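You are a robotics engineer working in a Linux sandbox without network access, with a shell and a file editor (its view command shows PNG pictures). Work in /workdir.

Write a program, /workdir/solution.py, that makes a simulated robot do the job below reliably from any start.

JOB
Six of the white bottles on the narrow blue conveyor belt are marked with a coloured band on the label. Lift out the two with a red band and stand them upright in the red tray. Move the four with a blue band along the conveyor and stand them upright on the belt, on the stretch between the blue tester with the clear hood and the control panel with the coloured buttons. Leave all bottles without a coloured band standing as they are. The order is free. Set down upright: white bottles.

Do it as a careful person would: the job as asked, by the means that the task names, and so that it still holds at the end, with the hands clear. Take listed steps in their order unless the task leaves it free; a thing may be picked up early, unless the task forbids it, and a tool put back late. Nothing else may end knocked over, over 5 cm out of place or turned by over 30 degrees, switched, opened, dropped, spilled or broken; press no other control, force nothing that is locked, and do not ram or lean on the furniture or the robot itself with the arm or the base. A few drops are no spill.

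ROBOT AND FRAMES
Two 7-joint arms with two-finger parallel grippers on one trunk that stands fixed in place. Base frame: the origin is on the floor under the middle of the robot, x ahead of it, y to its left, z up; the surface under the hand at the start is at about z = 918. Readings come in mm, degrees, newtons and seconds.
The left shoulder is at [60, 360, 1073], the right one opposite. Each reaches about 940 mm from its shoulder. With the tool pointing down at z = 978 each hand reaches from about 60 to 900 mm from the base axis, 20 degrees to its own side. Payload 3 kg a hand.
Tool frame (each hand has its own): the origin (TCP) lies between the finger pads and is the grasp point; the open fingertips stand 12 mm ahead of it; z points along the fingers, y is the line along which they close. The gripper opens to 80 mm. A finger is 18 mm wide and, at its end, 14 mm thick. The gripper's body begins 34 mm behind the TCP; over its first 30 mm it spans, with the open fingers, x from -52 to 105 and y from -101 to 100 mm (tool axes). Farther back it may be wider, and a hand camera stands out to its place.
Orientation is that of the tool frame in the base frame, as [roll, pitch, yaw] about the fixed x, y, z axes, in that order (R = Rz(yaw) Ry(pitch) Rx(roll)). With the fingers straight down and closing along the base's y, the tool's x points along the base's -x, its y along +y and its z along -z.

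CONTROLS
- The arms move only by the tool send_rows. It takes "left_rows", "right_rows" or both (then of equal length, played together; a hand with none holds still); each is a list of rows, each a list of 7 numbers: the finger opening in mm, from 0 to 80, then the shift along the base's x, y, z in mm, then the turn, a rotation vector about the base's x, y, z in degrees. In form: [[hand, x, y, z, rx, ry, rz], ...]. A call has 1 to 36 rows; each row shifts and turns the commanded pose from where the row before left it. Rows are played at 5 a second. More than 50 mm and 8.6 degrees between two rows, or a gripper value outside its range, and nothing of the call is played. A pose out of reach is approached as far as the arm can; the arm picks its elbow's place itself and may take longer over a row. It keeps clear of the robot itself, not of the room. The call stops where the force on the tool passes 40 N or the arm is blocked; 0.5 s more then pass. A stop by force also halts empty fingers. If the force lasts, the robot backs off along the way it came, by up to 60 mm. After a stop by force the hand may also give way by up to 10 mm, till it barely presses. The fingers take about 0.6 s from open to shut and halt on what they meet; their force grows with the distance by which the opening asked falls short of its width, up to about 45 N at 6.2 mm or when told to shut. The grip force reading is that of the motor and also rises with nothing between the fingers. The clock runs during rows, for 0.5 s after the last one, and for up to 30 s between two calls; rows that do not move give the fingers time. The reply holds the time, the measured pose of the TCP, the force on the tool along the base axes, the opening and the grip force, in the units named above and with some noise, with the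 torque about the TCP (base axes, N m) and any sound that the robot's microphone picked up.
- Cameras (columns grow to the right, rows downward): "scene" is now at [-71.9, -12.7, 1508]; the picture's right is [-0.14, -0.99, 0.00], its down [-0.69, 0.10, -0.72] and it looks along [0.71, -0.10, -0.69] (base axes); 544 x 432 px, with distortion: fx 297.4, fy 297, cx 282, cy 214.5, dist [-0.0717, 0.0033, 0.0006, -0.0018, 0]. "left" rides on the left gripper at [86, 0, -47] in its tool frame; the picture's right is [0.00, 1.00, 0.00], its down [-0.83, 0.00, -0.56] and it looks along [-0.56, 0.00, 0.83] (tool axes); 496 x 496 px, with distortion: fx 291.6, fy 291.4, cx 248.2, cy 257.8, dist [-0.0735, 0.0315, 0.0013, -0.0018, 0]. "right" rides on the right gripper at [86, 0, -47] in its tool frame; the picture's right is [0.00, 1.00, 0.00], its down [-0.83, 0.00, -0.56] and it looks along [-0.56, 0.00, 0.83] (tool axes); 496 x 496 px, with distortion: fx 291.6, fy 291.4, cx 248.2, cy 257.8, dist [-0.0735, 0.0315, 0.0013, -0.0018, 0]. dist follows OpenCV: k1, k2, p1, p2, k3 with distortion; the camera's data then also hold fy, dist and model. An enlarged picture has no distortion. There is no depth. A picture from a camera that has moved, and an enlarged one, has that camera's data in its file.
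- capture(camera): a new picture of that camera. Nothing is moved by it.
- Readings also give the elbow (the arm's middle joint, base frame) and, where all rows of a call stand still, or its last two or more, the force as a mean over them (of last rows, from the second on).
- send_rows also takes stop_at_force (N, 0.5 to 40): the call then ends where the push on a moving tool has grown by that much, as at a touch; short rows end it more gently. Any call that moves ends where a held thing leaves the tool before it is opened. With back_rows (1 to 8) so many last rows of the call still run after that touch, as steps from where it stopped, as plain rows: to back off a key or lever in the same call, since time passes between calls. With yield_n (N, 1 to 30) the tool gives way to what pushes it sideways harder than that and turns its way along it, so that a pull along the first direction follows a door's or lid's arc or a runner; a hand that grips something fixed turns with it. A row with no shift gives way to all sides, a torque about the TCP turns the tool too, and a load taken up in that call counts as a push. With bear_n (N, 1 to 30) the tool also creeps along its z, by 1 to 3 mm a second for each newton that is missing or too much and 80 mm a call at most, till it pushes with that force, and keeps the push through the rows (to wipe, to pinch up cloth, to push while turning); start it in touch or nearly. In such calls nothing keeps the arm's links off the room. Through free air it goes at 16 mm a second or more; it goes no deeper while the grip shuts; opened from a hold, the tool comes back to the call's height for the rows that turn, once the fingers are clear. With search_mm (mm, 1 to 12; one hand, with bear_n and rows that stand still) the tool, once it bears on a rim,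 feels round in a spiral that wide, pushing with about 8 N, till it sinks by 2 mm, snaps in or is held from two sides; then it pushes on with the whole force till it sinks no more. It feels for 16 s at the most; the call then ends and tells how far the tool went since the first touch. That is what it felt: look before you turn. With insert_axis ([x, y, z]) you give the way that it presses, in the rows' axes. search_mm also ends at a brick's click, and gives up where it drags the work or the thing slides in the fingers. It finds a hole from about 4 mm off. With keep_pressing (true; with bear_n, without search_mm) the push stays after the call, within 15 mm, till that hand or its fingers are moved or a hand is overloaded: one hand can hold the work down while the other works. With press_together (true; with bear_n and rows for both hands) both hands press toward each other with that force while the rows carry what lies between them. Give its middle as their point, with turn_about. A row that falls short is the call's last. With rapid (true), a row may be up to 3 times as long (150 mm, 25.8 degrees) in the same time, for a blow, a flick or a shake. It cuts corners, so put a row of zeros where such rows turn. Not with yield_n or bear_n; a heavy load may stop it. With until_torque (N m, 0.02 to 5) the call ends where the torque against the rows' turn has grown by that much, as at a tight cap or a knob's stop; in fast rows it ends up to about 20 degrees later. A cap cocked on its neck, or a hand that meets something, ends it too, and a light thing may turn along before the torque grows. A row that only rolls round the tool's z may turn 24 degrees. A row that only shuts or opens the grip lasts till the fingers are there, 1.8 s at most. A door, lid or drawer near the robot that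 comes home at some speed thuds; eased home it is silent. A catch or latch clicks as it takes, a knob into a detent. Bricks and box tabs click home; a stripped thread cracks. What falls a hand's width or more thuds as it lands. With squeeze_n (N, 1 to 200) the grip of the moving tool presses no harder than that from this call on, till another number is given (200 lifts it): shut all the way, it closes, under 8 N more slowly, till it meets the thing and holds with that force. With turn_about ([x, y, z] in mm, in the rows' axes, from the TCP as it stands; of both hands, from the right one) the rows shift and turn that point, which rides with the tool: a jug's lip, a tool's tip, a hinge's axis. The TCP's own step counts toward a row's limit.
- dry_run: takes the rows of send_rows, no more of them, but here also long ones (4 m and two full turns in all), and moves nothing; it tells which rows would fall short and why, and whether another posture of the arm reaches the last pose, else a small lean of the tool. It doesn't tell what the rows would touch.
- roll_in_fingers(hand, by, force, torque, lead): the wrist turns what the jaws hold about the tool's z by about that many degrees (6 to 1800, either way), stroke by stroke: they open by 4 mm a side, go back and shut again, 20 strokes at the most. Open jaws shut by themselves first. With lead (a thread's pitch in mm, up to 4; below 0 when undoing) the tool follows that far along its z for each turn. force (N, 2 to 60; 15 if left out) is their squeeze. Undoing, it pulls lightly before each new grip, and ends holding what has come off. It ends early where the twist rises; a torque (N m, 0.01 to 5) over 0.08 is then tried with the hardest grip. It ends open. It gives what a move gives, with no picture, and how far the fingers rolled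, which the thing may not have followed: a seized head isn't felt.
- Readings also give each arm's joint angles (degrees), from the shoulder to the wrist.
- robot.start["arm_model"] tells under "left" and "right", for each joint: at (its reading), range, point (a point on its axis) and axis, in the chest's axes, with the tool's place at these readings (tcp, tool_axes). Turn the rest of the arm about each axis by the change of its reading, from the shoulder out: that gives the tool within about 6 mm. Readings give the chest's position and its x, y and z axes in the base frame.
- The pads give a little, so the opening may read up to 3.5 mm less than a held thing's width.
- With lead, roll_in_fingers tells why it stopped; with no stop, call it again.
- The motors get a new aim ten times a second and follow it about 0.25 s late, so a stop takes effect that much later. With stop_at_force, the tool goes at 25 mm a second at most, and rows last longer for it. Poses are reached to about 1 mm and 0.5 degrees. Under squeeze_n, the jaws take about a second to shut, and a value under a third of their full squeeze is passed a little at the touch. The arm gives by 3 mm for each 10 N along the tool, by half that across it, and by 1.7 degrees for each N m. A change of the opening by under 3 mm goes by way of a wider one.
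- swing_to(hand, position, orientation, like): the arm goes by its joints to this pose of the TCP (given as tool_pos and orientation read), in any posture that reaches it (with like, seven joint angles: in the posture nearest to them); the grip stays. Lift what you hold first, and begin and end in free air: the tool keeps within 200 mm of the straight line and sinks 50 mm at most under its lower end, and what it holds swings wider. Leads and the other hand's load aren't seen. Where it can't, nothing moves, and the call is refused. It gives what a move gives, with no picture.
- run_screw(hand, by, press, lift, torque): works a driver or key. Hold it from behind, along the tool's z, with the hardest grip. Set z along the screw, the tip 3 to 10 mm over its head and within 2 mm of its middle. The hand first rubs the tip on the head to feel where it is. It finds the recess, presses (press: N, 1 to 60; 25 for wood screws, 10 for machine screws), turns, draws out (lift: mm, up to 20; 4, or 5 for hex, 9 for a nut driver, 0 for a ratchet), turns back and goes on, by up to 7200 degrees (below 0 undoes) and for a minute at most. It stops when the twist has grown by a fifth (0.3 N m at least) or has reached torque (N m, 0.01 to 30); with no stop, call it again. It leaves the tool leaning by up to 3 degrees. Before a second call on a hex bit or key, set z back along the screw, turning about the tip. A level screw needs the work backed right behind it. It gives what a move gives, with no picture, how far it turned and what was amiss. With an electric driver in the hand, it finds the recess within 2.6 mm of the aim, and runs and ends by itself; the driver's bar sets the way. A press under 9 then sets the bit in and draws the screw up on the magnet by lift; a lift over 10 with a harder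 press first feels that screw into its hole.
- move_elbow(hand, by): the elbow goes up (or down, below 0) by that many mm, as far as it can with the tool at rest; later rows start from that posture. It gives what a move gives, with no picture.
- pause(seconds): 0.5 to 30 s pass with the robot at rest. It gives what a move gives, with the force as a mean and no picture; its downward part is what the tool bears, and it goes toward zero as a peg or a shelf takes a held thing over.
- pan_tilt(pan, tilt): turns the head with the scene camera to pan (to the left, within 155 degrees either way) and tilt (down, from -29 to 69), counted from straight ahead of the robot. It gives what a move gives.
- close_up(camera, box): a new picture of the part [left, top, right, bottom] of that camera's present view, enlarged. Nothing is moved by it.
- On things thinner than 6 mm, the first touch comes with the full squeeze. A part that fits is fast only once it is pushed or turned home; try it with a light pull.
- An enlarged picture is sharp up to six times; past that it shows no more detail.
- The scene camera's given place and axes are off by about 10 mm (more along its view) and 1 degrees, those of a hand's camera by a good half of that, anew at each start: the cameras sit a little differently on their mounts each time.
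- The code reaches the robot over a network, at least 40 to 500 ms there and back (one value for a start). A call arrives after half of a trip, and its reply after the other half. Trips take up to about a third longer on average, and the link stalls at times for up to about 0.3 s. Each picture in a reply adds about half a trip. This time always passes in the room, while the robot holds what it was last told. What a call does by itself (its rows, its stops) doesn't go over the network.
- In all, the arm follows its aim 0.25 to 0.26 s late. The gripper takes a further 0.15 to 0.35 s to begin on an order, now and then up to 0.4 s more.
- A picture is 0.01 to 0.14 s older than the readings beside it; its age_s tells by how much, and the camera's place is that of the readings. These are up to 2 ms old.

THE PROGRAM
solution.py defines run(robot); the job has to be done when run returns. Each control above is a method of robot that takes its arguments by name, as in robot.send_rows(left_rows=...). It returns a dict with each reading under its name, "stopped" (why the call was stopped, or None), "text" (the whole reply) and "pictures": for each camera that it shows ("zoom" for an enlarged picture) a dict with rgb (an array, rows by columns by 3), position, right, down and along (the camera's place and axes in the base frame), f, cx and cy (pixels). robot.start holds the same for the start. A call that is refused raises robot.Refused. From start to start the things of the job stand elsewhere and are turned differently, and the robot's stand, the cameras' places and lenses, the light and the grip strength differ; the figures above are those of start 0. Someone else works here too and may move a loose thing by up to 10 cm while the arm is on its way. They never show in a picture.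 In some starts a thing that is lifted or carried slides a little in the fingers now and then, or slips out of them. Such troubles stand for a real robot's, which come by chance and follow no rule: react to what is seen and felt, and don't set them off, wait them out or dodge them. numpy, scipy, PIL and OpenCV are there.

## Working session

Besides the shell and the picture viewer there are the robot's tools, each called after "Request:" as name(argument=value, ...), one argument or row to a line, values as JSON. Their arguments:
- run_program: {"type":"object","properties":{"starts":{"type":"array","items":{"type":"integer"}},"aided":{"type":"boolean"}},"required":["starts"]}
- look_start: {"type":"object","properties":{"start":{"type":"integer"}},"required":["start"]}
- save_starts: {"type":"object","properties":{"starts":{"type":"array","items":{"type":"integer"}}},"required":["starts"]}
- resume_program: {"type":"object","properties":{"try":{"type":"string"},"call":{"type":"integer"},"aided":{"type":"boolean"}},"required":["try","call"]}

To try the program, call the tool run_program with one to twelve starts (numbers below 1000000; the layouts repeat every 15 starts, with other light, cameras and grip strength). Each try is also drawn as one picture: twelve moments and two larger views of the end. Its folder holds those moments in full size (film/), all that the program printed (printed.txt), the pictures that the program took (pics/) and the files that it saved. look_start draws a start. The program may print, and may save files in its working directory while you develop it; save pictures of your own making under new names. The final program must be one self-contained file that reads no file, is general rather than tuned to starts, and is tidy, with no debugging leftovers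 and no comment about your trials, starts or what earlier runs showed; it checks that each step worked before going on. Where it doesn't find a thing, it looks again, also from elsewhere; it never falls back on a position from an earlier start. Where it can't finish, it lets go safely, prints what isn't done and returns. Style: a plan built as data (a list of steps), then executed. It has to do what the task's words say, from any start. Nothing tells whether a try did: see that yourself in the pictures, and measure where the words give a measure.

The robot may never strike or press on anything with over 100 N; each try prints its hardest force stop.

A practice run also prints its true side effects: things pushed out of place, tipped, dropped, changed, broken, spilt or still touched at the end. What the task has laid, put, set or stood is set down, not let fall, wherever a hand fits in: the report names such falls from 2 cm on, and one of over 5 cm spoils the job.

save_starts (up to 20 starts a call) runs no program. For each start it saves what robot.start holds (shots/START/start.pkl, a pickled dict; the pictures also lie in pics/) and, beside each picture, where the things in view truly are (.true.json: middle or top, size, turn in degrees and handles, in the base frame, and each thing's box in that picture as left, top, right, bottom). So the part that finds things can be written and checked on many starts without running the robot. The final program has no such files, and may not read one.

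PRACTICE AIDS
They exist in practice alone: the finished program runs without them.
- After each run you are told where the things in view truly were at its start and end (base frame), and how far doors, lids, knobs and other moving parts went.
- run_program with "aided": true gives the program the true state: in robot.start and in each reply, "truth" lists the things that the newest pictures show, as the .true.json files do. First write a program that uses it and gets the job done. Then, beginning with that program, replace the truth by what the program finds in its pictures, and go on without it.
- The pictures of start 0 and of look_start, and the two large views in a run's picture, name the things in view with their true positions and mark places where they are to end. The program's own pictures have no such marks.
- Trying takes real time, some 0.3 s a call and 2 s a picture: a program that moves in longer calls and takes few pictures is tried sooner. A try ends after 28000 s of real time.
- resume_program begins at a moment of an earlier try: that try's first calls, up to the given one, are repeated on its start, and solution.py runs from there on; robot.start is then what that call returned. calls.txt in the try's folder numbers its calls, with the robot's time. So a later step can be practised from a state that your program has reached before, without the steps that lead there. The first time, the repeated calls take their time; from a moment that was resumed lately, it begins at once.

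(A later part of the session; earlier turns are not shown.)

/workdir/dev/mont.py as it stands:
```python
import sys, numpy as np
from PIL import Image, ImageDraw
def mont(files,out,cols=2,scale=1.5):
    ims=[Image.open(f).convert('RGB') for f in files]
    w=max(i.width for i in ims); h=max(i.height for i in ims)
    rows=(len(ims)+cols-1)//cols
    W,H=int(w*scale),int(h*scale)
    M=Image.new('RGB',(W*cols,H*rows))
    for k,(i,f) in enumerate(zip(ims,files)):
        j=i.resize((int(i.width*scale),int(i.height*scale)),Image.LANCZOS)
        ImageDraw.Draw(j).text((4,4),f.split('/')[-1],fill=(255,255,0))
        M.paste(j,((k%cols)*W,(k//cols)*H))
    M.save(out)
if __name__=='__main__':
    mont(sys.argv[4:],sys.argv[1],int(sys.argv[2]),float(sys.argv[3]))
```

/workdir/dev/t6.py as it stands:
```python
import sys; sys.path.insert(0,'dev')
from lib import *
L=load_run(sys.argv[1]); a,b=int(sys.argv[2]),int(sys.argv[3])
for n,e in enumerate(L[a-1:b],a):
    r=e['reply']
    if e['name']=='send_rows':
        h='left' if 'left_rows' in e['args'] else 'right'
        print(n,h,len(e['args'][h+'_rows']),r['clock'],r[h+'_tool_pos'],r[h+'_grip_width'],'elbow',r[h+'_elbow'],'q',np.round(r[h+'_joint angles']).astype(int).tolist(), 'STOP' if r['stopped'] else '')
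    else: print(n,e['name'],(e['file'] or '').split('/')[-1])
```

```bash
cd /workdir && cat dev/t10.py; python3 dev/t6.py runs/013_start47 76 110 | cut -c1-220; python3 dev/t6.py runs/013_start49 132 148 | cut -c1-220
```

```text
import sys; sys.path.insert(0,'dev')
from lib import *; import subprocess
L=load_run(sys.argv[1]); fs=[L[int(n)-1]['file']+'.png' for n in sys.argv[4:]]
subprocess.run(['python3','dev/mont.py','dev/a.png',sys.argv[2],sys.argv[3],*fs])
76 right 1 133.8 [719.4, 43.4, 1009.5] 41.3 elbow [334.1, -278.1, 1227.2] q [6, 50, 40, 64, -25, 70, -41] 
77 right 3 135.5 [719.7, 44.0, 1008.5] 27.5 elbow [333.3, -277.9, 1228.4] q [6, 50, 40, 64, -25, 70, -41] 
78 right 4 137.1 [719.7, 44.1, 1023.7] 27.5 elbow [334.3, -274.2, 1226.6] q [7, 50, 40, 62, -24, 72, -42] 
79 right 18 141.3 [680.6, -212.4, 1023.3] 27.3 elbow [228.5, -377.3, 1351.0] q [-24, 19, 40, 108, -9, 52, -34] 
80 capture 097_scene
81 capture 098_right
82 right 10 145.2 [720.0, -365.8, 1022.8] 27.3 elbow [243.2, -424.3, 1339.0] q [-35, 24, 37, 101, -9, 55, -48] 
83 capture 100_scene
84 capture 101_right
85 right 11 147.3 [719.7, -365.3, 1022.9] 27.3 elbow [243.2, -424.3, 1339.0] q [-35, 23, 37, 101, -9, 55, -48] STOP
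86 right 3 148.7 [719.7, -365.0, 1022.8] 42.3 elbow [243.2, -424.3, 1339.0] q [-35, 23, 37, 101, -9, 55, -48] 
87 right 5 150.4 [718.6, -363.8, 1050.7] 42.3 elbow [231.7, -418.5, 1342.9] q [-35, 21, 38, 99, -8, 58, -49] 
88 capture 105_right
89 right 16 154.5 [328.9, -539.3, 1218.6] 42.3 elbow [-15.7, -214.2, 1356.3] q [-54, -44, 14, 135, 10, 88, -45] 
90 swing_to 
91 right 14 159.5 [685.4, -366.3, 1148.2] 80.2 elbow [204.7, -379.7, 1365.9] q [-19, 12, 20, 92, -4, 76, 3] 
92 capture 110_right
93 right 21 166.1 [718.1, 134.6, 1052.6] 42.1 elbow [325.4, -240.2, 1223.0] q [15, 51, 36, 58, -19, 60, -25] 
94 close_up 113_zoom
95 capture 114_right
96 dry_run 
97 right 4 168.6 [719.8, 132.4, 1035.4] 42.1 elbow [325.5, -242.6, 1218.2] q [14, 51, 36, 60, -19, 57, -26] 
98 right 6 170.4 [718.8, 131.6, 1009.4] 42.1 elbow [328.3, -243.3, 1217.1] q [14, 52, 35, 63, -19, 54, -25] 
99 right 3 172.1 [718.6, 131.8, 1009.3] 28.0 elbow [329.5, -241.9, 1214.2] q [14, 52, 35, 63, -19, 54, -25] 
100 right 4 173.7 [719.8, 132.1, 1022.6] 27.3 elbow [329.3, -243.5, 1219.0] q [14, 52, 35, 61, -19, 56, -26] 
101 right 24 179.2 [644.0, -85.1, 1021.3] 27.3 elbow [212.1, -343.9, 1360.6] q [-16, 16, 41, 117, 0, 33, -30] 
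102 capture 122_scene
103 capture 123_right
104 right 10 182.8 [719.1, -218.9, 1023.2] 27.3 elbow [238.7, -393.3, 1342.0] q [-26, 22, 39, 108, 1, 39, -44] 
105 capture 125_scene
106 capture 126_right
107 right 11 185.1 [718.3, -218.6, 1022.7] 27.3 elbow [242.6, -388.9, 1344.1] q [-26, 22, 39, 108, 1, 39, -44] STOP
108 right 3 186.7 [719.4, -218.7, 1023.1] 42.2 elbow [243.0, -389.3, 1344.3] q [-26, 22, 39, 108, 1, 39, -44] 
109 right 5 188.4 [719.0, -218.1, 1050.8] 42.2 elbow [232.9, -388.9, 1349.0] q [-27, 20, 40, 106, 2, 44, -44] 
110 capture 130_right
132 dry_run 
133 right 4 239.5 [667.9, -20.4, 1033.8] 41.8 elbow [303.7, -327.5, 1287.7] q [-7, 38, 49, 83, -29, 72, 82] 
134 right 6 241.4 [667.4, -21.1, 1006.8] 41.8 elbow [305.5, -329.5, 1286.7] q [-7, 39, 48, 86, -30, 69, 83] 
135 right 1 242.3 [670.4, -21.3, 1007.2] 41.8 elbow [305.2, -327.7, 1282.3] q [-7, 39, 48, 85, -30, 69, 83] 
136 right 3 243.9 [670.3, -21.2, 1007.3] 27.8 elbow [305.2, -327.7, 1282.3] q [-7, 39, 48, 85, -30, 69, 83] 
137 right 4 245.5 [671.0, -22.7, 1023.3] 27.8 elbow [307.3, -323.7, 1285.2] q [-6, 38, 48, 83, -29, 71, 82] 
138 right 7 247.6 [707.9, -97.3, 1022.9] 26.8 elbow [307.9, -354.5, 1285.9] q [-14, 39, 48, 83, -29, 71, 76] 
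139 capture 166_scene
140 capture 167_right
141 right 10 251.4 [768.7, -243.5, 1022.1] 26.5 elbow [316.6, -399.4, 1266.9] q [-22, 42, 45, 76, -29, 74, 61] 
142 capture 169_scene
143 capture 170_right
144 right 11 253.7 [768.3, -243.4, 1021.6] 26.5 elbow [316.3, -398.6, 1270.6] q [-22, 42, 45, 77, -29, 74, 61] STOP
145 right 3 255.4 [768.3, -243.4, 1021.6] 42.5 elbow [316.3, -398.6, 1270.6] q [-22, 42, 45, 77, -29, 74, 61] 
146 right 5 257.1 [768.6, -241.4, 1051.3] 42.5 elbow [316.3, -392.6, 1275.1] q [-21, 40, 45, 74, -28, 77, 60] 
147 capture 174_right
148 right 17 261.6 [327.8, -541.2, 1220.1] 42.5 elbow [-26.8, -225.9, 1357.6] q [-52, -44, 12, 135, 8, 88, -44] 
```

```bash
cd /workdir && cat dev/mont.py; python3 dev/mont.py dev/a.png 4 0.9 runs/013_start47/pics/{098_right,101_right,105_right,123_right}.png runs/013_start47/pics/{126_right,130_right}.png runs/013_start49/pics/{167_right,170_right,174_right}.png $(ls runs/013_start49/pics/*_right.png | sed -n '12p;13p;14p')
```

```text
import sys, numpy as np
from PIL import Image, ImageDraw
def mont(files,out,cols=2,scale=1.5):
    ims=[Image.open(f).convert('RGB') for f in files]
    w=max(i.width for i in ims); h=max(i.height for i in ims)
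    rows=(len(ims)+cols-1)//cols
    W,H=int(w*scale),int(h*scale)
    M=Image.new('RGB',(W*cols,H*rows))
    for k,(i,f) in enumerate(zip(ims,files)):
        j=i.resize((int(i.width*scale),int(i.height*scale)),Image.LANCZOS)
        ImageDraw.Draw(j).text((4,4),f.split('/')[-1],fill=(255,255,0))
        M.paste(j,((k%cols)*W,(k//cols)*H))
    M.save(out)
if __name__=='__main__':
    mont(sys.argv[4:],sys.argv[1],int(sys.argv[2]),float(sys.argv[3]))
```

View /workdir/dev/a.png

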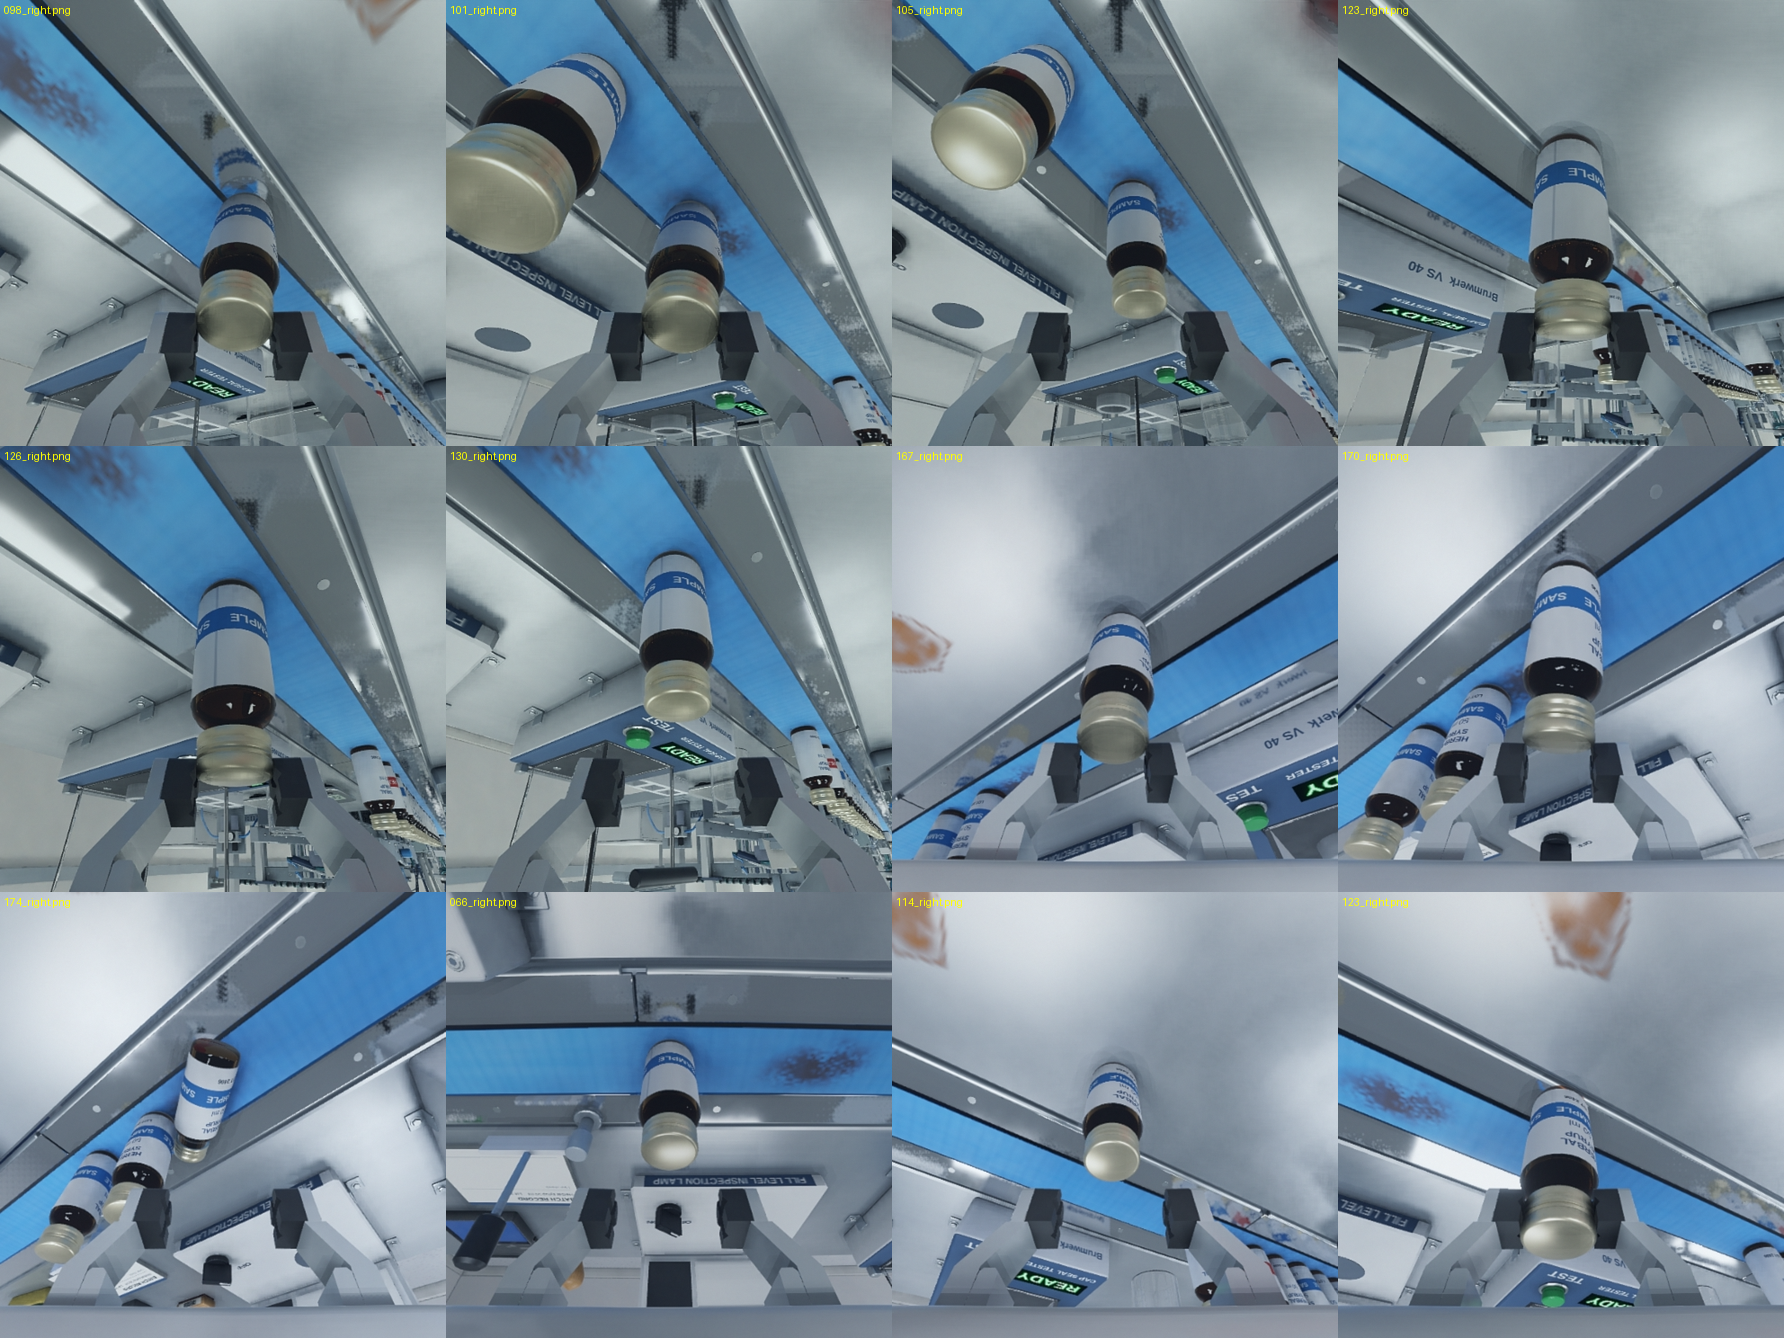

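```bash
cd /workdir && for s in 45 46 47 48 49; do echo == $s; grep -v "load\|pick_up\|let_go" runs/013_start$s/printed.txt | head -14 | cut -c1-230; done; cat dev/t4.py | head -30
```

```text
== 45
MAP belt Frame(origin=array([721.,   0.]), angle=np.float64(-8.881784197001252e-16)) tester -79.0 panel -518.1951219512196 tray Frame(origin=array([ 249.1352373 , -146.27299454]), angle=np.float64(82.75))
MAP ['red@[713.6, -106.5]', 'blue@[720.1, 42.9]', 'blue@[722.7, -27.4]', 'blue@[720.4, 267.4]', 'blue@[719.8, 132.9]', 'red@[719.6, 177.4]'] 25
MAP mounts [[-0.3, 0.18, 0.16, -5.63, -3.88, 1.4], [0.51, 0.18, -1.04, -3.4, 4.63, 2.26]] [-1.36, 0.08, 0.56, -9.0, 1.21, -2.75]
  #34 t=80.8 bring red@[713.6, -106.5]
  #53 t=114.1 bring blue@[722.3, -27.1]
  #71 t=143.6 bring blue@[719.5, 43.1]
  #92 t=182.2 bring blue@[719.8, 132.9]
  #127 t=246.7 bring red@[720.0, 178.0]
      #138 stop: stopped in row 10 (left hand): the held thing left the tool; the commanded pose is now the measured one | [576.9, 143.3, 1024.0] w=0.0 F=[-0.5, -1.6, 0.8]
bring: left arm stopped in row 10 (left hand): the held thing left the tool; the commanded pose is now the measured one
  #138 t=270.2 free_hands
  #140 t=273.9 search red
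  #142 t=277.2 find_fallen red [608.0, 153.0, 936.0]
  #148 t=286.6 stand_up fallen red mid=[611.0, 153.4, 935.5] head=179 up=0.00
== 46
MAP belt Frame(origin=array([769.,   0.]), angle=np.float64(-8.881784197001252e-16)) tester -28.999602475175376 panel -466.6606679157572 tray Frame(origin=array([ 305.67374214, -206.55110063]), angle=np.float64(72.5625))
MAP ['red@[770.1, 227.7]', 'blue@[769.9, 317.6]', 'blue@[770.1, 182.8]', 'blue@[768.7, 92.9]', 'red@[768.6, 48.1]', 'blue@[761.3, -18.6]'] 21
MAP mounts [[0.26, -0.35, 0.3, 0.35, 3.15, 3.69], [0.36, 0.42, -0.1, -0.32, -4.46, 1.36]] [0.84, 0.06, 0.59, -1.07, 3.76, 19.4]
  #34 t=83.7 bring blue@[761.3, -18.6]
  #52 t=114.6 bring red@[768.6, 48.1]
  #72 t=152.9 bring blue@[769.8, 93.2]
  #108 t=216.1 bring blue@[770.1, 182.8]
  #147 t=284.8 bring red@[770.2, 228.6]
  #167 t=323.5 bring blue@[769.9, 317.6]
  #205 t=393.8 inspect red
  #210 t=404.6 inspect blue
END 213
== 47
MAP belt Frame(origin=array([718.5,   0. ]), angle=np.float64(0.14999999999999902)) tester -79.00265606874768 panel -518.2106529421454 tray Frame(origin=array([ 474.72962093, -367.53136531]), angle=np.float64(27.25))
MAP ['blue@[718.6, 268.0]', 'red@[719.2, 178.0]', 'blue@[717.5, 134.2]', 'blue@[718.6, 44.0]', 'blue@[714.1, -66.1]', 'red@[719.2, -1.5]'] 25
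MAP mounts [[0.23, -0.75, 0.23, 2.56, 1.48, -3.67], [0.16, 0.19, 0.3, -3.31, 3.29, -1.78]] [-0.25, 0.76, 0.47, -7.82, 14.77, -2.96]
  #32 t=66.1 bring blue@[714.1, -66.1]
  #51 t=93.9 bring red@[719.2, -0.4]
  #69 t=123.6 bring blue@[718.6, 44.0]
bring: the bottle does not stand where it was set
  #88 t=150.4 free_hands
  #88 t=150.4 search blue
  #92 t=159.5 bring blue@[717.5, 134.2]
  #110 t=188.4 bring red@[719.2, 178.0]
  #153 t=259.7 bring blue@[718.6, 268.0]
  #193 t=324.5 inspect red
  #197 t=332.0 inspect blue
== 48
MAP belt Frame(origin=array([770.,   0.]), angle=np.float64(-8.881784197001252e-16)) tester -27.9998693953828 panel -468.89569000661174 tray Frame(origin=array([370.18441141,   6.10526316]), angle=np.float64(-92.75))
MAP ['blue@[783.9, 76.2]', 'blue@[769.6, 183.3]', 'blue@[768.7, 318.3]', 'red@[769.1, 227.5]', 'red@[700.1, 43.0]', 'blue@[724.8, -30.0]'] 19
MAP mounts [[0.23, -0.58, 0.11, -2.3, -0.04, 3.84], [-0.2, -0.33, 0.64, -0.72, 4.16, 4.99]] [0.21, -1.63, 0.74, -3.07, 1.01, 18.55]
  #32 t=69.2 bring blue@[724.8, -30.0]
  #51 t=97.8 bring red@[700.1, 43.0]
  #72 t=132.3 bring blue@[783.9, 76.2]
  #108 t=195.1 bring blue@[769.6, 183.3]
  #147 t=261.4 bring red@[769.2, 228.4]
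  #168 t=299.6 bring blue@[768.7, 318.3]
  #204 t=364.5 inspect red
  #208 t=374.6 inspect blue
END 212
== 49
MAP belt Frame(origin=array([769.,   0.]), angle=np.float64(-0.1500000000000008)) tester -29.997279200792125 panel -470.5907060154714 tray Frame(origin=array([316.72394726,  17.46958741]), angle=np.float64(-26.0))
MAP ['blue@[770.1, 317.5]', 'blue@[769.3, 92.3]', 'blue@[769.4, 182.2]', 'red@[769.4, 227.2]', 'red@[779.1, 33.2]', 'blue@[768.3, -50.3]'] 22
MAP mounts [[0.56, -0.08, 0.24, -0.91, -0.02, -5.33], [-0.3, 0.08, 0.24, 0.49, 8.79, -12.26]] [-0.16, -0.35, 0.27, 0.68, 8.76, -2.15]
  #34 t=72.3 bring blue@[768.3, -50.3]
  #52 t=100.2 bring red@[777.3, 32.8]
  #71 t=134.6 bring blue@[769.6, 92.6]
  #107 t=192.7 bring blue@[769.5, 182.5]
bring: the bottle does not stand where it was set
  #147 t=257.1 free_hands
  #147 t=257.1 search blue
  #161 t=292.8 find_fallen blue [770.0, -265.0, 938.0]
search: a bottle with a blue band is missing
  #186 t=351.1 free_hands
  #186 t=351.1 search blue
import sys,time; sys.path.insert(0,'dev')
from lib import *; S=build(); import cv2
from scipy.optimize import least_squares
for d in sys.argv[1:]:
    i=int(d.split('start')[1]); T=truth(i); L=load_run(d)
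    B=np.array([[*b[:2],1008.5+(2 if b[0]<T['X0']-90 else 0 if abs(b[0]-T['X0'])<20 else -2)] for b in T['B']])
    for hand in('left','right'):
        m=np.zeros(6)
        vs=[view_of(S,e,m) for e in L if e['file'] and e['file'].endswith(hand)][:4]
        pads=vs[0].arm.pads(); pp=S.find_pads(vs,pads)
        ok=S.calibrate_hand(vs,pads); est=m.copy()
        pairs=[]
        for v in vs:
            for c in v.caps:
                p=v.locate(c.pixel,1008.5); j=S.distance(B,p).argmin()
                if S.distance(B[j],p)<9 and c.fit>0.7 and j not in(6,7) and (j<8 or j>=len(B)-9): pairs.append((v,c.pixel,B[j]))
        def f(x): m[:]=x; return np.concatenate([v.project(b)-px for v,px,b in pairs])
        r=least_squares(f,m.copy(),loss='soft_l1',f_scale=.5); m[:]=r.x
        a=vs[0].arm; loc=None
        if pp is not None:
            # where do the pad pixels lie in the tool frame (at tool x=0)?
            loc=[]
            for px in pp:
                v=vs[0]; q=v.locate(px,v.position[2]-50); o=a.pose.turn.inv().apply(v.position-a.pose.position); dr=a.pose.turn.inv().apply(q-v.position)
                loc.append(o+dr*(-o[0]/dr[0]))
            loc=np.array(loc).ravel()
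        print(i,hand,ok,'est',est,'true',m,'n',len(pairs),'res %.2f'%np.median(np.abs(r.fun)),'w',a.width,'pads',loc)
```

Request:
run_program(
  starts=[47,50,51,52],
  aided=true,
)

```text
start 47: the program ran to its end; ended at 465 s after 273 calls; force stops 0; side effects: none; picture: runs/014_start47/film.png
truly, at the start (base frame, mm): reject bottle middle [720.0, 178.0, 966.0], turned 90.0 degrees; red reject tray top [474.0, -369.0, 921.0], turned -152.0 degrees; reject bottle middle [720.0, -2.0, 966.0], turned 0.0 degrees; sample bottle middle [714.0, -66.0, 966.0], turned 7.0 degrees; belt's infeed stretch top [720.0, -330.0, 920.0], turned 0.0 degrees; sample bottle middle [720.0, 43.0, 966.0], turned -90.0 degrees; sample bottle middle [720.0, 133.0, 966.0], turned 180.0 degrees; sample bottle middle [720.0, 268.0, 966.0], turned 0.0 degrees; gold cap middle [722.0, 222.0, 1009.0], turned -63.0 degrees; gold cap middle [720.0, 268.0, 1009.0], turned 0.0 degrees; gold cap middle [615.0, 318.0, 1011.0], turned -113.0 degrees; gold cap middle [720.0, 178.0, 1009.0], turned 90.0 degrees; gold cap middle [722.0, 312.0, 1009.0], turned -35.0 degrees; gold cap middle [554.0, 318.0, 1011.0], turned -96.0 degrees; gold cap middle [720.0, 133.0, 1009.0], turned 180.0 degrees; gold cap middle [723.0, 357.0, 1009.0], turned -39.0 degrees
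truly, at the end (base frame, mm): reject bottle middle [514.0, -349.0, 968.0], turned 82.0 degrees; red reject tray top [474.0, -369.0, 921.0], turned -152.0 degrees; reject bottle middle [437.0, -388.0, 968.0], turned 15.0 degrees; sample bottle middle [715.0, -437.0, 966.0], turned 7.0 degrees; belt's infeed stretch top [720.0, -330.0, 920.0], turned 0.0 degrees; sample bottle middle [721.0, -363.0, 966.0], turned -120.0 degrees; sample bottle middle [720.0, -288.0, 966.0], turned -179.0 degrees; sample bottle middle [718.0, -218.0, 966.0], turned 37.0 degrees; gold cap middle [496.0, 478.0, 1011.0], turned -87.0 degrees; gold cap middle [437.0, -388.0, 1011.0], turned 15.0 degrees; start button middle [507.0, -565.0, 982.0], slid to -0.0 (shut 0.0, open 4.0); gold cap middle [497.0, 401.0, 1011.0], turned -103.0 degrees; stop button middle [507.0, -630.0, 982.0], slid to -0.0 (shut 0.0, open 4.0); gold cap middle [554.0, 482.0, 1011.0], turned -112.0 degrees; white bottle middle [496.0, 478.0, 968.0], turned -87.0 degrees; jog button middle [507.0, -695.0, 982.0], slid to -0.0 (shut 0.0, open 4.0)
truly, parts that move: start button slides from 0 (shut) to 4 (open) mm: -0 at the start, -0 to -0 on the way, -0 at the end; stop button slides from 0 (shut) to 4 (open) mm: -0 at the start, -0 to -0 on the way, -0 at the end; jog button slides from 0 (shut) to 4 (open) mm: -0 at the start, -0 to -0 on the way, -0 at the end; test button slides from 0 (shut) to 4 (open) mm: -0 at the start, -0 to -0 on the way, -0 at the end; tester hood turns from 0 (shut) to 95 (open) degrees: -0 at the start, -0 to -0 on the way, -0 at the end; speed dial turns from 0 (shut) to 90 (open) degrees: 45 at the start, 45 to 45 on the way, 45 at the end; stop gate turns from 0 (shut) to 90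 (open) degrees: 0 at the start, 0 to 0 on the way, 0 at the end; direction switch turns from 0 (shut) to 90 (open) degrees: 0 at the start, 0 to 0 on the way, 0 at the end
es not stand where it was set
  #125 t=213.4 free_hands
  #125 t=213.4 search blue
  #128 t=221.3 find_fallen blue [713.0, -285.0, 938.0]
  #135 t=238.7 stand_up fallen blue mid=[712.1, -283.2, 937.5] head=-35 up=0.00
  #138 t=243.2 pick_up right@[699.9, -273.1, 1013.9] w=48.6 fallen blue mid=[712.1, -283.2, 937.5] head=-35 up=0.00 pose([699.0, -274.1, 939.5] yaw=-35 lean=0) 35.0
  #144 t=255.5 let_go right@[528.4, -108.3, 954.6] w=29.3
  #146 t=259.9 search blue
  #148 t=262.8 find_fallen blue [561.0, -119.0, 936.0]
  #152 t=268.9 stand_up fallen blue mid=[559.1, -118.1, 935.5] head=-17 up=0.00
  #155 t=274.1 pick_up right@[603.0, -133.0, 1012.3] w=42.1 fallen blue mid=[559.1, -118.1, 935.5] head=-17 up=0.00 pose([603.0, -131.8, 937.5] yaw=-17 lean=-40) 28.0
  #162 t=289.4 let_go right@[529.6, -109.8, 1011.0] w=27.5
  #164 t=292.7 search blue
  #166 t=295.8 bring blue@[531.6, -109.6]
  #170 t=300.1 pick_up right@[530.7, -109.9, 1049.7] w=41.6 blue@[532.2, -109.5] pose([532.2, -109.5, 1007.0] yaw=-38 lean=0) 28.0
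      #177 load grip_h=97.5 off=-12.1 tilt=7.3 w=27.7
      #180 load grip_h=92.2 off=-4.1 tilt=3.5 w=27.7
  #181 t=317.1 let_go right@[720.1, -289.0, 1009.2] w=27.7
  #184 t=320.3 bring red@[720.1, 178.5]
  #190 t=332.7 pick_up left@[719.5, 176.1, 1050.6] w=41.6 red@[720.2, 178.1] pose([720.2, 178.1, 1009.0] yaw=-82 lean=0) 28.0
      #197 load grip_h=96.0 off=-7.9 tilt=3.5 w=27.7
      #200 load grip_h=95.1 off=-6.8 tilt=3.5 w=27.7
  #201 t=350.7 let_go left@[619.1, -89.5, 1006.8] w=27.7
  #209 t=364.9 pick_up right@[617.4, -89.8, 1046.7] w=41.8 red@[618.9, -88.8] pose([618.9, -88.8, 1007.0] yaw=0 lean=0) 28.0
      #216 load grip_h=99.3 off=-14.4 tilt=6.9 w=27.8
      #219 load grip_h=96.7 off=-11.9 tilt=6.2 w=27.8
  #221 t=383.6 let_go right@[513.2, -349.1, 1011.5] w=27.8
  #224 t=386.9 bring blue@[718.7, 267.9]
  #229 t=395.6 pick_up left@[718.9, 269.1, 1051.0] w=42.8 blue@[720.2, 267.9] pose([720.2, 267.9, 1009.0] yaw=-90 lean=0) 28.0
      #237 load grip_h=105.7 off=-1.9 tilt=-3.6 w=27.2
      #240 load grip_h=104.6 off=-1.8 tilt=-3.8 w=27.2
  #241 t=413.6 let_go left@[619.5, 10.2, 1022.0] w=27.2
  #250 t=429.0 pick_up right@[629.1, 1.9, 1046.8] w=41.8 blue@[629.8, 3.2] pose([629.8, 3.2, 1007.0] yaw=-38 lean=0) 28.0
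      #258 load grip_h=94.5 off=-6.8 tilt=4.0 w=27.6
      #261 load grip_h=91.4 off=-3.0 tilt=2.5 w=27.6
  #262 t=446.3 let_go right@[717.7, -218.8, 1009.4] w=27.6
  #265 t=449.8 inspect red
  #270 t=458.6 inspect blue
END 273

start 50: the program ran to its end; ended at 373 s after 192 calls; force stops 0; side effects: none; picture: runs/014_start50/film.png
truly, at the start (base frame, mm): reject bottle middle [770.0, 128.0, 966.0], turned 90.0 degrees; red reject tray top [392.0, -265.0, 921.0], turned 38.0 degrees; reject bottle middle [777.0, -77.0, 966.0], turned -21.0 degrees; sample bottle middle [771.0, -156.0, 966.0], turned -147.0 degrees; belt's infeed stretch top [770.0, -380.0, 920.0], turned 0.0 degrees; sample bottle middle [770.0, -7.0, 966.0], turned -90.0 degrees; sample bottle middle [770.0, 83.0, 966.0], turned 180.0 degrees; sample bottle middle [770.0, 218.0, 966.0], turned 0.0 degrees; red reject tray middle [392.0, -265.0, 935.0], turned 38.0 degrees; gold cap middle [546.0, 271.0, 1011.0], turned -89.0 degrees; gold cap middle [604.0, 268.0, 1011.0], turned -96.0 degrees; gold cap middle [547.0, 351.0, 1011.0], turned -103.0 degrees; white bottle middle [546.0, 271.0, 968.0], turned -89.0 degrees; gold cap middle [665.0, 268.0, 1011.0], turned -113.0 degrees; gold cap middle [605.0, 352.0, 1011.0], turned -70.0 degrees; white bottle middle [604.0, 268.0, 968.0], turned -96.0 degrees
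truly, at the end (base frame, mm): reject bottle middle [425.0, -239.0, 968.0], turned 83.0 degrees; red reject tray top [392.0, -265.0, 921.0], turned 38.0 degrees; reject bottle middle [357.0, -288.0, 968.0], turned -20.0 degrees; sample bottle middle [769.0, -485.0, 966.0], turned -147.0 degrees; belt's infeed stretch top [770.0, -380.0, 920.0], turned 0.0 degrees; sample bottle middle [770.0, -415.0, 966.0], turned -113.0 degrees; sample bottle middle [770.0, -342.0, 966.0], turned 157.0 degrees; sample bottle middle [769.0, -270.0, 966.0], turned 37.0 degrees; gold cap middle [546.0, 428.0, 1011.0], turned -87.0 degrees; gold cap middle [357.0, -288.0, 1011.0], turned -20.0 degrees; start button middle [557.0, -615.0, 982.0], slid to -0.0 (shut 0.0, open 4.0); white bottle middle [546.0, 428.0, 968.0], turned -87.0 degrees; gold cap middle [547.0, 351.0, 1011.0], turned -103.0 degrees; stop button middle [557.0, -680.0, 982.0], slid to -0.0 (shut 0.0, open 4.0); gold cap middle [604.0, 432.0, 1011.0], turned -112.0 degrees; gold cap middle [425.0, -239.0, 1011.0], turned 83.0 degrees
truly, parts that move: start button slides from 0 (shut) to 4 (open) mm: -0 at the start, -0 to -0 on the way, -0 at the end; stop button slides from 0 (shut) to 4 (open) mm: -0 at the start, -0 to -0 on the way, -0 at the end; jog button slides from 0 (shut) to 4 (open) mm: -0 at the start, -0 to -0 on the way, -0 at the end; test button slides from 0 (shut) to 4 (open) mm: -0 at the start, -0 to -0 on the way, -0 at the end; speed dial turns from 0 (shut) to 90 (open) degrees: 45 at the start, 45 to 45 on the way, 45 at the end; stop gate turns from 0 (shut) to 90 (open) degrees: 0 at the start, 0 to 0 on the way, 0 at the end; direction switch turns from 0 (shut) to 90 (open) degrees: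 0 at the start, 0 to 0 on the way, 0 at the end; tester hood turns from 0 (shut) to 95 (open) degrees: -0 at the start, -0 to -0 on the way, -0 at the end
.0] pose([770.9, -156.0, 1009.0] yaw=-8 lean=0) 28.0
      #43 load grip_h=89.3 off=-3.5 tilt=2.6 w=27.9
      #46 load grip_h=93.3 off=-8.4 tilt=4.7 w=27.9
  #47 t=101.0 let_go right@[768.7, -485.5, 1008.2] w=27.9
  #50 t=105.0 bring red@[777.0, -76.6]
  #54 t=110.4 pick_up right@[775.9, -74.3, 1049.6] w=42.2 red@[776.6, -77.0] pose([776.6, -77.0, 1009.0] yaw=15 lean=8) 28.0
      #62 load grip_h=94.4 off=-6.4 tilt=5.1 w=27.7
      #65 load grip_h=94.1 off=-8.6 tilt=6.2 w=27.7
  #66 t=133.5 let_go right@[357.1, -287.5, 1011.8] w=27.7
  #69 t=137.4 bring blue@[769.5, -6.4]
  #73 t=143.4 pick_up right@[768.1, -7.0, 1049.9] w=41.9 blue@[769.4, -7.1] pose([769.4, -7.1, 1009.0] yaw=68 lean=15) 28.0
      #80 load grip_h=91.9 off=-2.6 tilt=3.0 w=27.6
      #83 load grip_h=92.5 off=-5.8 tilt=4.7 w=27.6
  #84 t=165.4 let_go right@[769.8, -414.5, 1010.3] w=27.6
  #87 t=169.3 bring blue@[769.2, 83.1]
  #92 t=180.5 pick_up left@[770.2, 82.3, 1051.8] w=42.1 blue@[769.9, 83.4] pose([769.9, 83.4, 1009.0] yaw=-68 lean=8) 28.0
      #99 load grip_h=92.6 off=-5.4 tilt=4.3 w=27.5
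      #102 load grip_h=92.6 off=-6.3 tilt=4.2 w=27.5
  #103 t=201.8 let_go left@[649.5, -50.3, 1006.5] w=27.5
  #111 t=217.2 pick_up right@[650.7, -50.2, 1049.3] w=41.6 blue@[649.2, -50.1] pose([649.2, -50.1, 1007.0] yaw=-30 lean=0) 28.0
      #118 load grip_h=93.1 off=-6.9 tilt=3.2 w=27.9
      #121 load grip_h=93.1 off=-6.8 tilt=3.6 w=27.9
  #122 t=238.5 let_go right@[769.7, -341.9, 1008.2] w=27.9
  #125 t=242.2 bring red@[769.9, 128.2]
  #130 t=253.7 pick_up left@[768.4, 127.3, 1052.3] w=41.8 red@[770.3, 128.6] pose([770.3, 128.6, 1009.0] yaw=-82 lean=0) 28.0
      #137 load grip_h=92.3 off=-4.2 tilt=2.6 w=27.8
      #140 load grip_h=91.9 off=-3.6 tilt=1.6 w=27.8
  #142 t=279.4 let_go left@[425.2, -238.1, 1011.1] w=27.8
  #145 t=283.1 bring blue@[770.1, 217.7]
  #149 t=289.3 pick_up left@[770.1, 217.9, 1051.9] w=41.7 blue@[770.3, 218.3] pose([770.3, 218.3, 1009.0] yaw=-90 lean=0) 28.0
      #156 load grip_h=94.6 off=-6.7 tilt=3.0 w=28.1
      #159 load grip_h=93.4 off=-4.2 tilt=1.7 w=28.1
  #160 t=311.4 let_go left@[660.4, -31.0, 1006.6] w=28.1
  #169 t=328.3 pick_up right@[661.0, -30.8, 1048.9] w=41.7 blue@[660.5, -31.6] pose([660.5, -31.6, 1007.0] yaw=-30 lean=0) 28.0
      #177 load grip_h=95.2 off=-9.5 tilt=4.7 w=27.8
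      #180 load grip_h=93.5 off=-7.3 tilt=4.1 w=27.8
  #181 t=349.8 let_go right@[769.3, -269.6, 1008.9] w=27.8
  #184 t=353.7 inspect red
  #189 t=364.5 inspect blue
END 192

start 51: the program ran to its end; ended at 504 s after 275 calls; force stops 0; side effects: none; picture: runs/014_start51/film.png
truly, at the start (base frame, mm): reject bottle middle [770.0, 178.0, 966.0], turned 90.0 degrees; red reject tray top [610.0, -197.0, 921.0], turned -73.0 degrees; reject bottle middle [711.0, -31.0, 964.0], turned -135.0 degrees; sample bottle middle [771.0, -59.0, 966.0], turned -104.0 degrees; belt's infeed stretch top [770.0, -330.0, 920.0], turned 0.0 degrees; sample bottle middle [770.0, 43.0, 966.0], turned -90.0 degrees; sample bottle middle [770.0, 133.0, 966.0], turned 180.0 degrees; sample bottle middle [770.0, 268.0, 966.0], turned 0.0 degrees; gold cap middle [546.0, 321.0, 1011.0], turned -89.0 degrees; gold cap middle [604.0, 318.0, 1011.0], turned -96.0 degrees; gold cap middle [665.0, 318.0, 1011.0], turned -113.0 degrees; gold cap middle [547.0, 401.0, 1011.0], turned -103.0 degrees; gold cap middle [605.0, 402.0, 1011.0], turned -70.0 degrees; white bottle middle [546.0, 321.0, 968.0], turned -89.0 degrees; white bottle middle [604.0, 318.0, 968.0], turned -96.0 degrees; gold cap middle [666.0, 400.0, 1011.0], turned -90.0 degrees
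truly, at the end (base frame, mm): reject bottle middle [628.0, -239.0, 968.0], turned 91.0 degrees; red reject tray top [610.0, -197.0, 921.0], turned -73.0 degrees; reject bottle middle [603.0, -157.0, 968.0], turned -135.0 degrees; sample bottle middle [768.0, -436.0, 966.0], turned -112.0 degrees; belt's infeed stretch top [770.0, -330.0, 920.0], turned 0.0 degrees; sample bottle middle [768.0, -363.0, 966.0], turned 166.0 degrees; sample bottle middle [773.0, -297.0, 966.0], turned -179.0 degrees; sample bottle middle [768.0, -219.0, 966.0], turned -19.0 degrees; gold cap middle [546.0, 478.0, 1011.0], turned -87.0 degrees; start button middle [557.0, -565.0, 982.0], slid to -0.0 (shut 0.0, open 4.0); gold cap middle [547.0, 401.0, 1011.0], turned -103.0 degrees; stop button middle [557.0, -630.0, 982.0], slid to -0.0 (shut 0.0, open 4.0); white bottle middle [546.0, 478.0, 968.0], turned -87.0 degrees; gold cap middle [604.0, 482.0, 1011.0], turned -112.0 degrees; jog button middle [557.0, -695.0, 982.0], slid to -0.0 (shut 0.0, open 4.0); white bottle middle [547.0, 401.0, 968.0], turned -103.0 degrees
truly, parts that move: start button slides from 0 (shut) to 4 (open) mm: -0 at the start, -0 to -0 on the way, -0 at the end; stop button slides from 0 (shut) to 4 (open) mm: -0 at the start, -0 to -0 on the way, -0 at the end; jog button slides from 0 (shut) to 4 (open) mm: -0 at the start, -0 to -0 on the way, -0 at the end; test button slides from 0 (shut) to 4 (open) mm: -0 at the start, -0 to -0 on the way, -0 at the end; speed dial turns from 0 (shut) to 90 (open) degrees: 45 at the start, 45 to 45 on the way, 45 at the end; stop gate turns from 0 (shut) to 90 (open) degrees: 0 at the start, 0 to 0 on the way, 0 at the end; direction switch turns from 0 (shut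) to 90 (open) degrees: 0 at the start, 0 to 0 on the way, 0 at the end; tester hood turns from 0 (shut) to 95 (open) degrees: -0 at the start, -0 to -0 on the way, -0 at the end

      #159 load grip_h=91.8 off=-5.7 tilt=2.2 w=28.0
  #161 t=261.6 let_go right@[628.0, -239.0, 1010.5] w=28.0
  #164 t=264.8 bring blue@[769.8, 268.8]
  #170 t=275.9 pick_up left@[769.3, 268.8, 1050.1] w=42.5 blue@[769.8, 268.8] pose([769.8, 268.8, 1009.0] yaw=-90 lean=0) 28.0
      #177 load grip_h=92.5 off=-1.5 tilt=0.9 w=28.0
      #180 load grip_h=94.4 off=-4.1 tilt=1.4 w=28.0
  #181 t=293.4 let_go left@[650.7, 30.2, 1008.1] w=28.0
  #190 t=308.4 pick_up right@[651.5, 31.8, 1046.5] w=42.1 blue@[651.9, 30.6] pose([651.9, 30.6, 1007.0] yaw=-22 lean=0) 28.0
      #196 stop: stopped in row 8 (right hand): the held thing left the tool; the commanded pose is now the measured one | [712.8, -58.7, 1023.2] w=0.0 F=[0.6, 0.3, -0.6]
bring: right arm stopped in row 8 (right hand): the held thing left the tool; the commanded pose is now the measured one
  #196 t=318.6 free_hands
  #196 t=318.6 let_go right@[712.8, -58.7, 1023.2] w=0.0
  #198 t=321.7 search blue
  #201 t=330.8 find_fallen blue [698.0, 11.0, 936.0]
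  #207 t=350.5 stand_up fallen blue mid=[697.5, 13.2, 935.5] head=-109 up=0.00
      #208 left hand would fall short: row 15, 16, 17, 18, 19, 20, 21, 22, 23, 24 (row 15: the arm would meet the other arm; short by 42.0 mm and 4.0 degrees; another posture of the arm reaches the last pose)
  #212 t=362.5 pick_up right@[698.8, 13.8, 1014.1] w=49.1 fallen blue mid=[697.5, 13.2, 935.5] head=-109 up=0.00 pose([696.8, 11.3, 937.5] yaw=71 lean=0) 35.0
  #218 t=378.5 let_go right@[440.7, 11.8, 938.4] w=34.3
  #220 t=383.0 search blue
  #224 t=400.4 find_fallen blue [444.0, 13.0, 936.0]
  #230 t=418.6 stand_up fallen blue mid=[441.3, 12.7, 935.5] head=-1 up=0.00
      #231 left hand would fall short: row 15, 20, 21, 22, 23, 24 (row 15: the arm would meet the other arm; short by 9.0 mm and 1.0 degrees; no clear posture reaches the last pose from here; it does with the to
  #235 t=429.1 pick_up right@[486.6, 13.6, 1013.3] w=41.9 fallen blue mid=[441.3, 12.7, 935.5] head=-1 up=0.00 pose([487.3, 12.2, 937.5] yaw=-1 lean=-40) 28.0
  #241 t=442.4 let_go right@[439.3, 10.1, 1013.1] w=27.7
  #243 t=445.8 search blue
  #247 t=457.0 bring blue@[443.6, 10.7]
  #252 t=466.7 pick_up right@[446.0, 10.1, 1048.4] w=41.7 blue@[443.2, 9.8] pose([443.2, 9.8, 1007.0] yaw=-22 lean=0) 28.0
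      #259 load grip_h=90.9 off=-2.7 tilt=1.7 w=27.5
      #262 load unclear
  #263 t=484.1 let_go right@[769.8, -218.5, 1008.7] w=27.5
  #266 t=487.3 inspect red
  #272 t=497.8 inspect blue
END 275

start 52: the program ran to its end; ended at 572 s after 312 calls; force stops 0; side effects: sample bottle tipped; picture: runs/014_start52/film.png
truly, at the start (base frame, mm): reject bottle middle [770.0, 278.0, 966.0], turned 90.0 degrees; red reject tray top [509.0, -115.0, 921.0], turned 124.0 degrees; reject bottle middle [709.0, 98.0, 964.0], turned 60.0 degrees; sample bottle middle [775.0, -5.0, 966.0], turned 57.0 degrees; belt's infeed stretch top [770.0, -230.0, 920.0], turned 0.0 degrees; sample bottle middle [770.0, 143.0, 966.0], turned -90.0 degrees; sample bottle middle [770.0, 233.0, 966.0], turned 180.0 degrees; sample bottle middle [770.0, 368.0, 966.0], turned 0.0 degrees; gold cap middle [604.0, 418.0, 1011.0], turned -96.0 degrees; gold cap middle [546.0, 421.0, 1011.0], turned -89.0 degrees; gold cap middle [665.0, 418.0, 1011.0], turned -113.0 degrees; white bottle middle [604.0, 418.0, 968.0], turned -96.0 degrees; white bottle middle [546.0, 421.0, 968.0], turned -89.0 degrees; gold cap middle [770.0, 278.0, 1009.0], turned 90.0 degrees; gold cap middle [770.0, 233.0, 1009.0], turned 180.0 degrees; gold cap middle [772.0, 322.0, 1009.0], turned -63.0 degrees
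truly, at the end (base frame, mm): reject bottle middle [538.0, -148.0, 968.0], turned 90.0 degrees; red reject tray top [509.0, -115.0, 921.0], turned 123.0 degrees; reject bottle middle [491.0, -78.0, 968.0], turned 60.0 degrees; sample bottle middle [769.0, -336.0, 966.0], turned 42.0 degrees; belt's infeed stretch top [770.0, -230.0, 920.0], turned 0.0 degrees; sample bottle middle [834.0, -268.0, 935.0], turned -97.0 degrees; sample bottle middle [770.0, -264.0, 966.0], turned -179.0 degrees; sample bottle middle [770.0, 368.0, 966.0], turned 0.0 degrees; gold cap middle [546.0, 578.0, 1011.0], turned -87.0 degrees; gold cap middle [547.0, 501.0, 1011.0], turned -103.0 degrees; gold cap middle [546.0, 421.0, 1011.0], turned -89.0 degrees; stop button middle [557.0, -530.0, 982.0], slid to -0.0 (shut 0.0, open 4.0); jog button middle [557.0, -595.0, 982.0], slid to -0.0 (shut 0.0, open 4.0); start button middle [557.0, -465.0, 982.0], slid to -0.0 (shut 0.0, open 4.0); white bottle middle [546.0, 578.0, 968.0], turned -87.0 degrees; white bottle middle [547.0, 501.0, 968.0], turned -103.0 degrees
truly, parts that move: stop button slides from 0 (shut) to 4 (open) mm: -0 at the start, -0 to -0 on the way, -0 at the end; jog button slides from 0 (shut) to 4 (open) mm: -0 at the start, -0 to -0 on the way, -0 at the end; start button slides from 0 (shut) to 4 (open) mm: -0 at the start, -0 to -0 on the way, -0 at the end; test button slides from 0 (shut) to 4 (open) mm: -0 at the start, -0 to -0 on the way, -0 at the end; tester hood turns from 0 (shut) to 95 (open) degrees: -0 at the start, -0 to -0 on the way, -0 at the end; speed dial turns from 0 (shut) to 90 (open) degrees: 45 at the start, 45 to 45 on the way, 45 at the end; stop gate turns from 0 (shut) to 90 (open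) degrees: 0 at the start, 0 to 0 on the way, 0 at the end; direction switch turns from 0 (shut) to 90 (open) degrees: 0 at the start, 0 to 0 on the way, 0 at the end
ft@[770.0, 143.3, 1051.3] w=42.6 blue@[769.6, 143.3] pose([769.6, 143.3, 1009.0] yaw=-90 lean=0) 28.0
      #83 load grip_h=95.5 off=-8.1 tilt=3.8 w=27.4
  #84 t=140.0 let_go left@[669.1, -10.0, 1007.7] w=27.4
  #92 t=154.3 pick_up right@[667.6, -11.8, 1049.7] w=42.7 blue@[668.8, -10.3] pose([668.8, -10.3, 1007.0] yaw=-38 lean=0) 28.0
      #99 load grip_h=112.4 off=-13.5 tilt=5.1 w=27.1
      #102 load grip_h=105.3 off=-19.7 tilt=33.5 w=26.8
  #103 t=168.6 let_go right@[771.1, -262.6, 1022.5] w=26.8
bring: the bottle does not stand where it was set
  #106 t=171.5 free_hands
  #106 t=171.5 search blue
  #109 t=179.8 find_fallen blue [809.0, -255.0, 936.0]
  #122 t=215.9 find_fallen blue [808.0, -254.0, 936.0]
  #138 t=249.6 find_fallen blue [808.0, -254.0, 936.0]
search: a bottle with a blue band is missing
  #157 t=287.0 free_hands
  #157 t=287.0 search blue
  #159 t=291.2 find_fallen blue [808.0, -255.0, 936.0]
  #167 t=302.6 find_fallen blue [808.0, -254.0, 936.0]
search: a bottle with a blue band is missing
  #195 t=359.4 free_hands
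  #195 t=359.4 search blue
  #197 t=363.5 find_fallen blue [809.0, -255.0, 936.0]
  #208 t=387.7 find_fallen blue [808.0, -254.0, 936.0]
  #224 t=421.1 find_fallen blue [808.0, -254.0, 936.0]
search: a bottle with a blue band is missing
  #243 t=458.2 free_hands
  #243 t=458.2 bring blue@[770.0, 233.4]
  #248 t=467.8 pick_up left@[770.6, 232.4, 1049.3] w=42.1 blue@[770.0, 233.4] pose([770.0, 233.4, 1009.0] yaw=-90 lean=0) 28.0
      #256 load grip_h=94.7 off=-9.2 tilt=5.3 w=27.8
      #259 load grip_h=96.8 off=-13.7 tilt=7.4 w=27.8
  #260 t=485.2 let_go left@[669.8, -9.5, 1007.6] w=27.8
  #268 t=499.4 pick_up right@[668.6, -9.1, 1046.9] w=41.7 blue@[669.2, -9.5] pose([669.2, -9.5, 1007.0] yaw=-38 lean=0) 28.0
      #276 load grip_h=92.4 off=-4.6 tilt=1.6 w=27.9
      #279 load grip_h=96.3 off=-10.4 tilt=4.0 w=27.9
  #280 t=515.8 let_go right@[770.0, -263.3, 1009.4] w=27.9
  #283 t=519.1 bring red@[770.3, 278.3]
  #288 t=529.1 pick_up left@[769.8, 278.2, 1049.2] w=41.9 red@[770.2, 277.6] pose([770.2, 277.6, 1009.0] yaw=-82 lean=0) 28.0
      #296 load grip_h=94.7 off=-5.4 tilt=3.2 w=27.7
      #299 load grip_h=94.8 off=-4.9 tilt=2.7 w=27.7
  #301 t=549.9 let_go left@[537.8, -147.0, 1011.6] w=27.7
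  #304 t=553.2 bring blue@[770.2, 368.3]
bring: the bottle is not where it was seen
  #307 t=558.7 free_hands
  #307 t=558.7 inspect red
not done: 2 of 4 bottles with a blue band were set in place, and that is not confirmed
END 312
```

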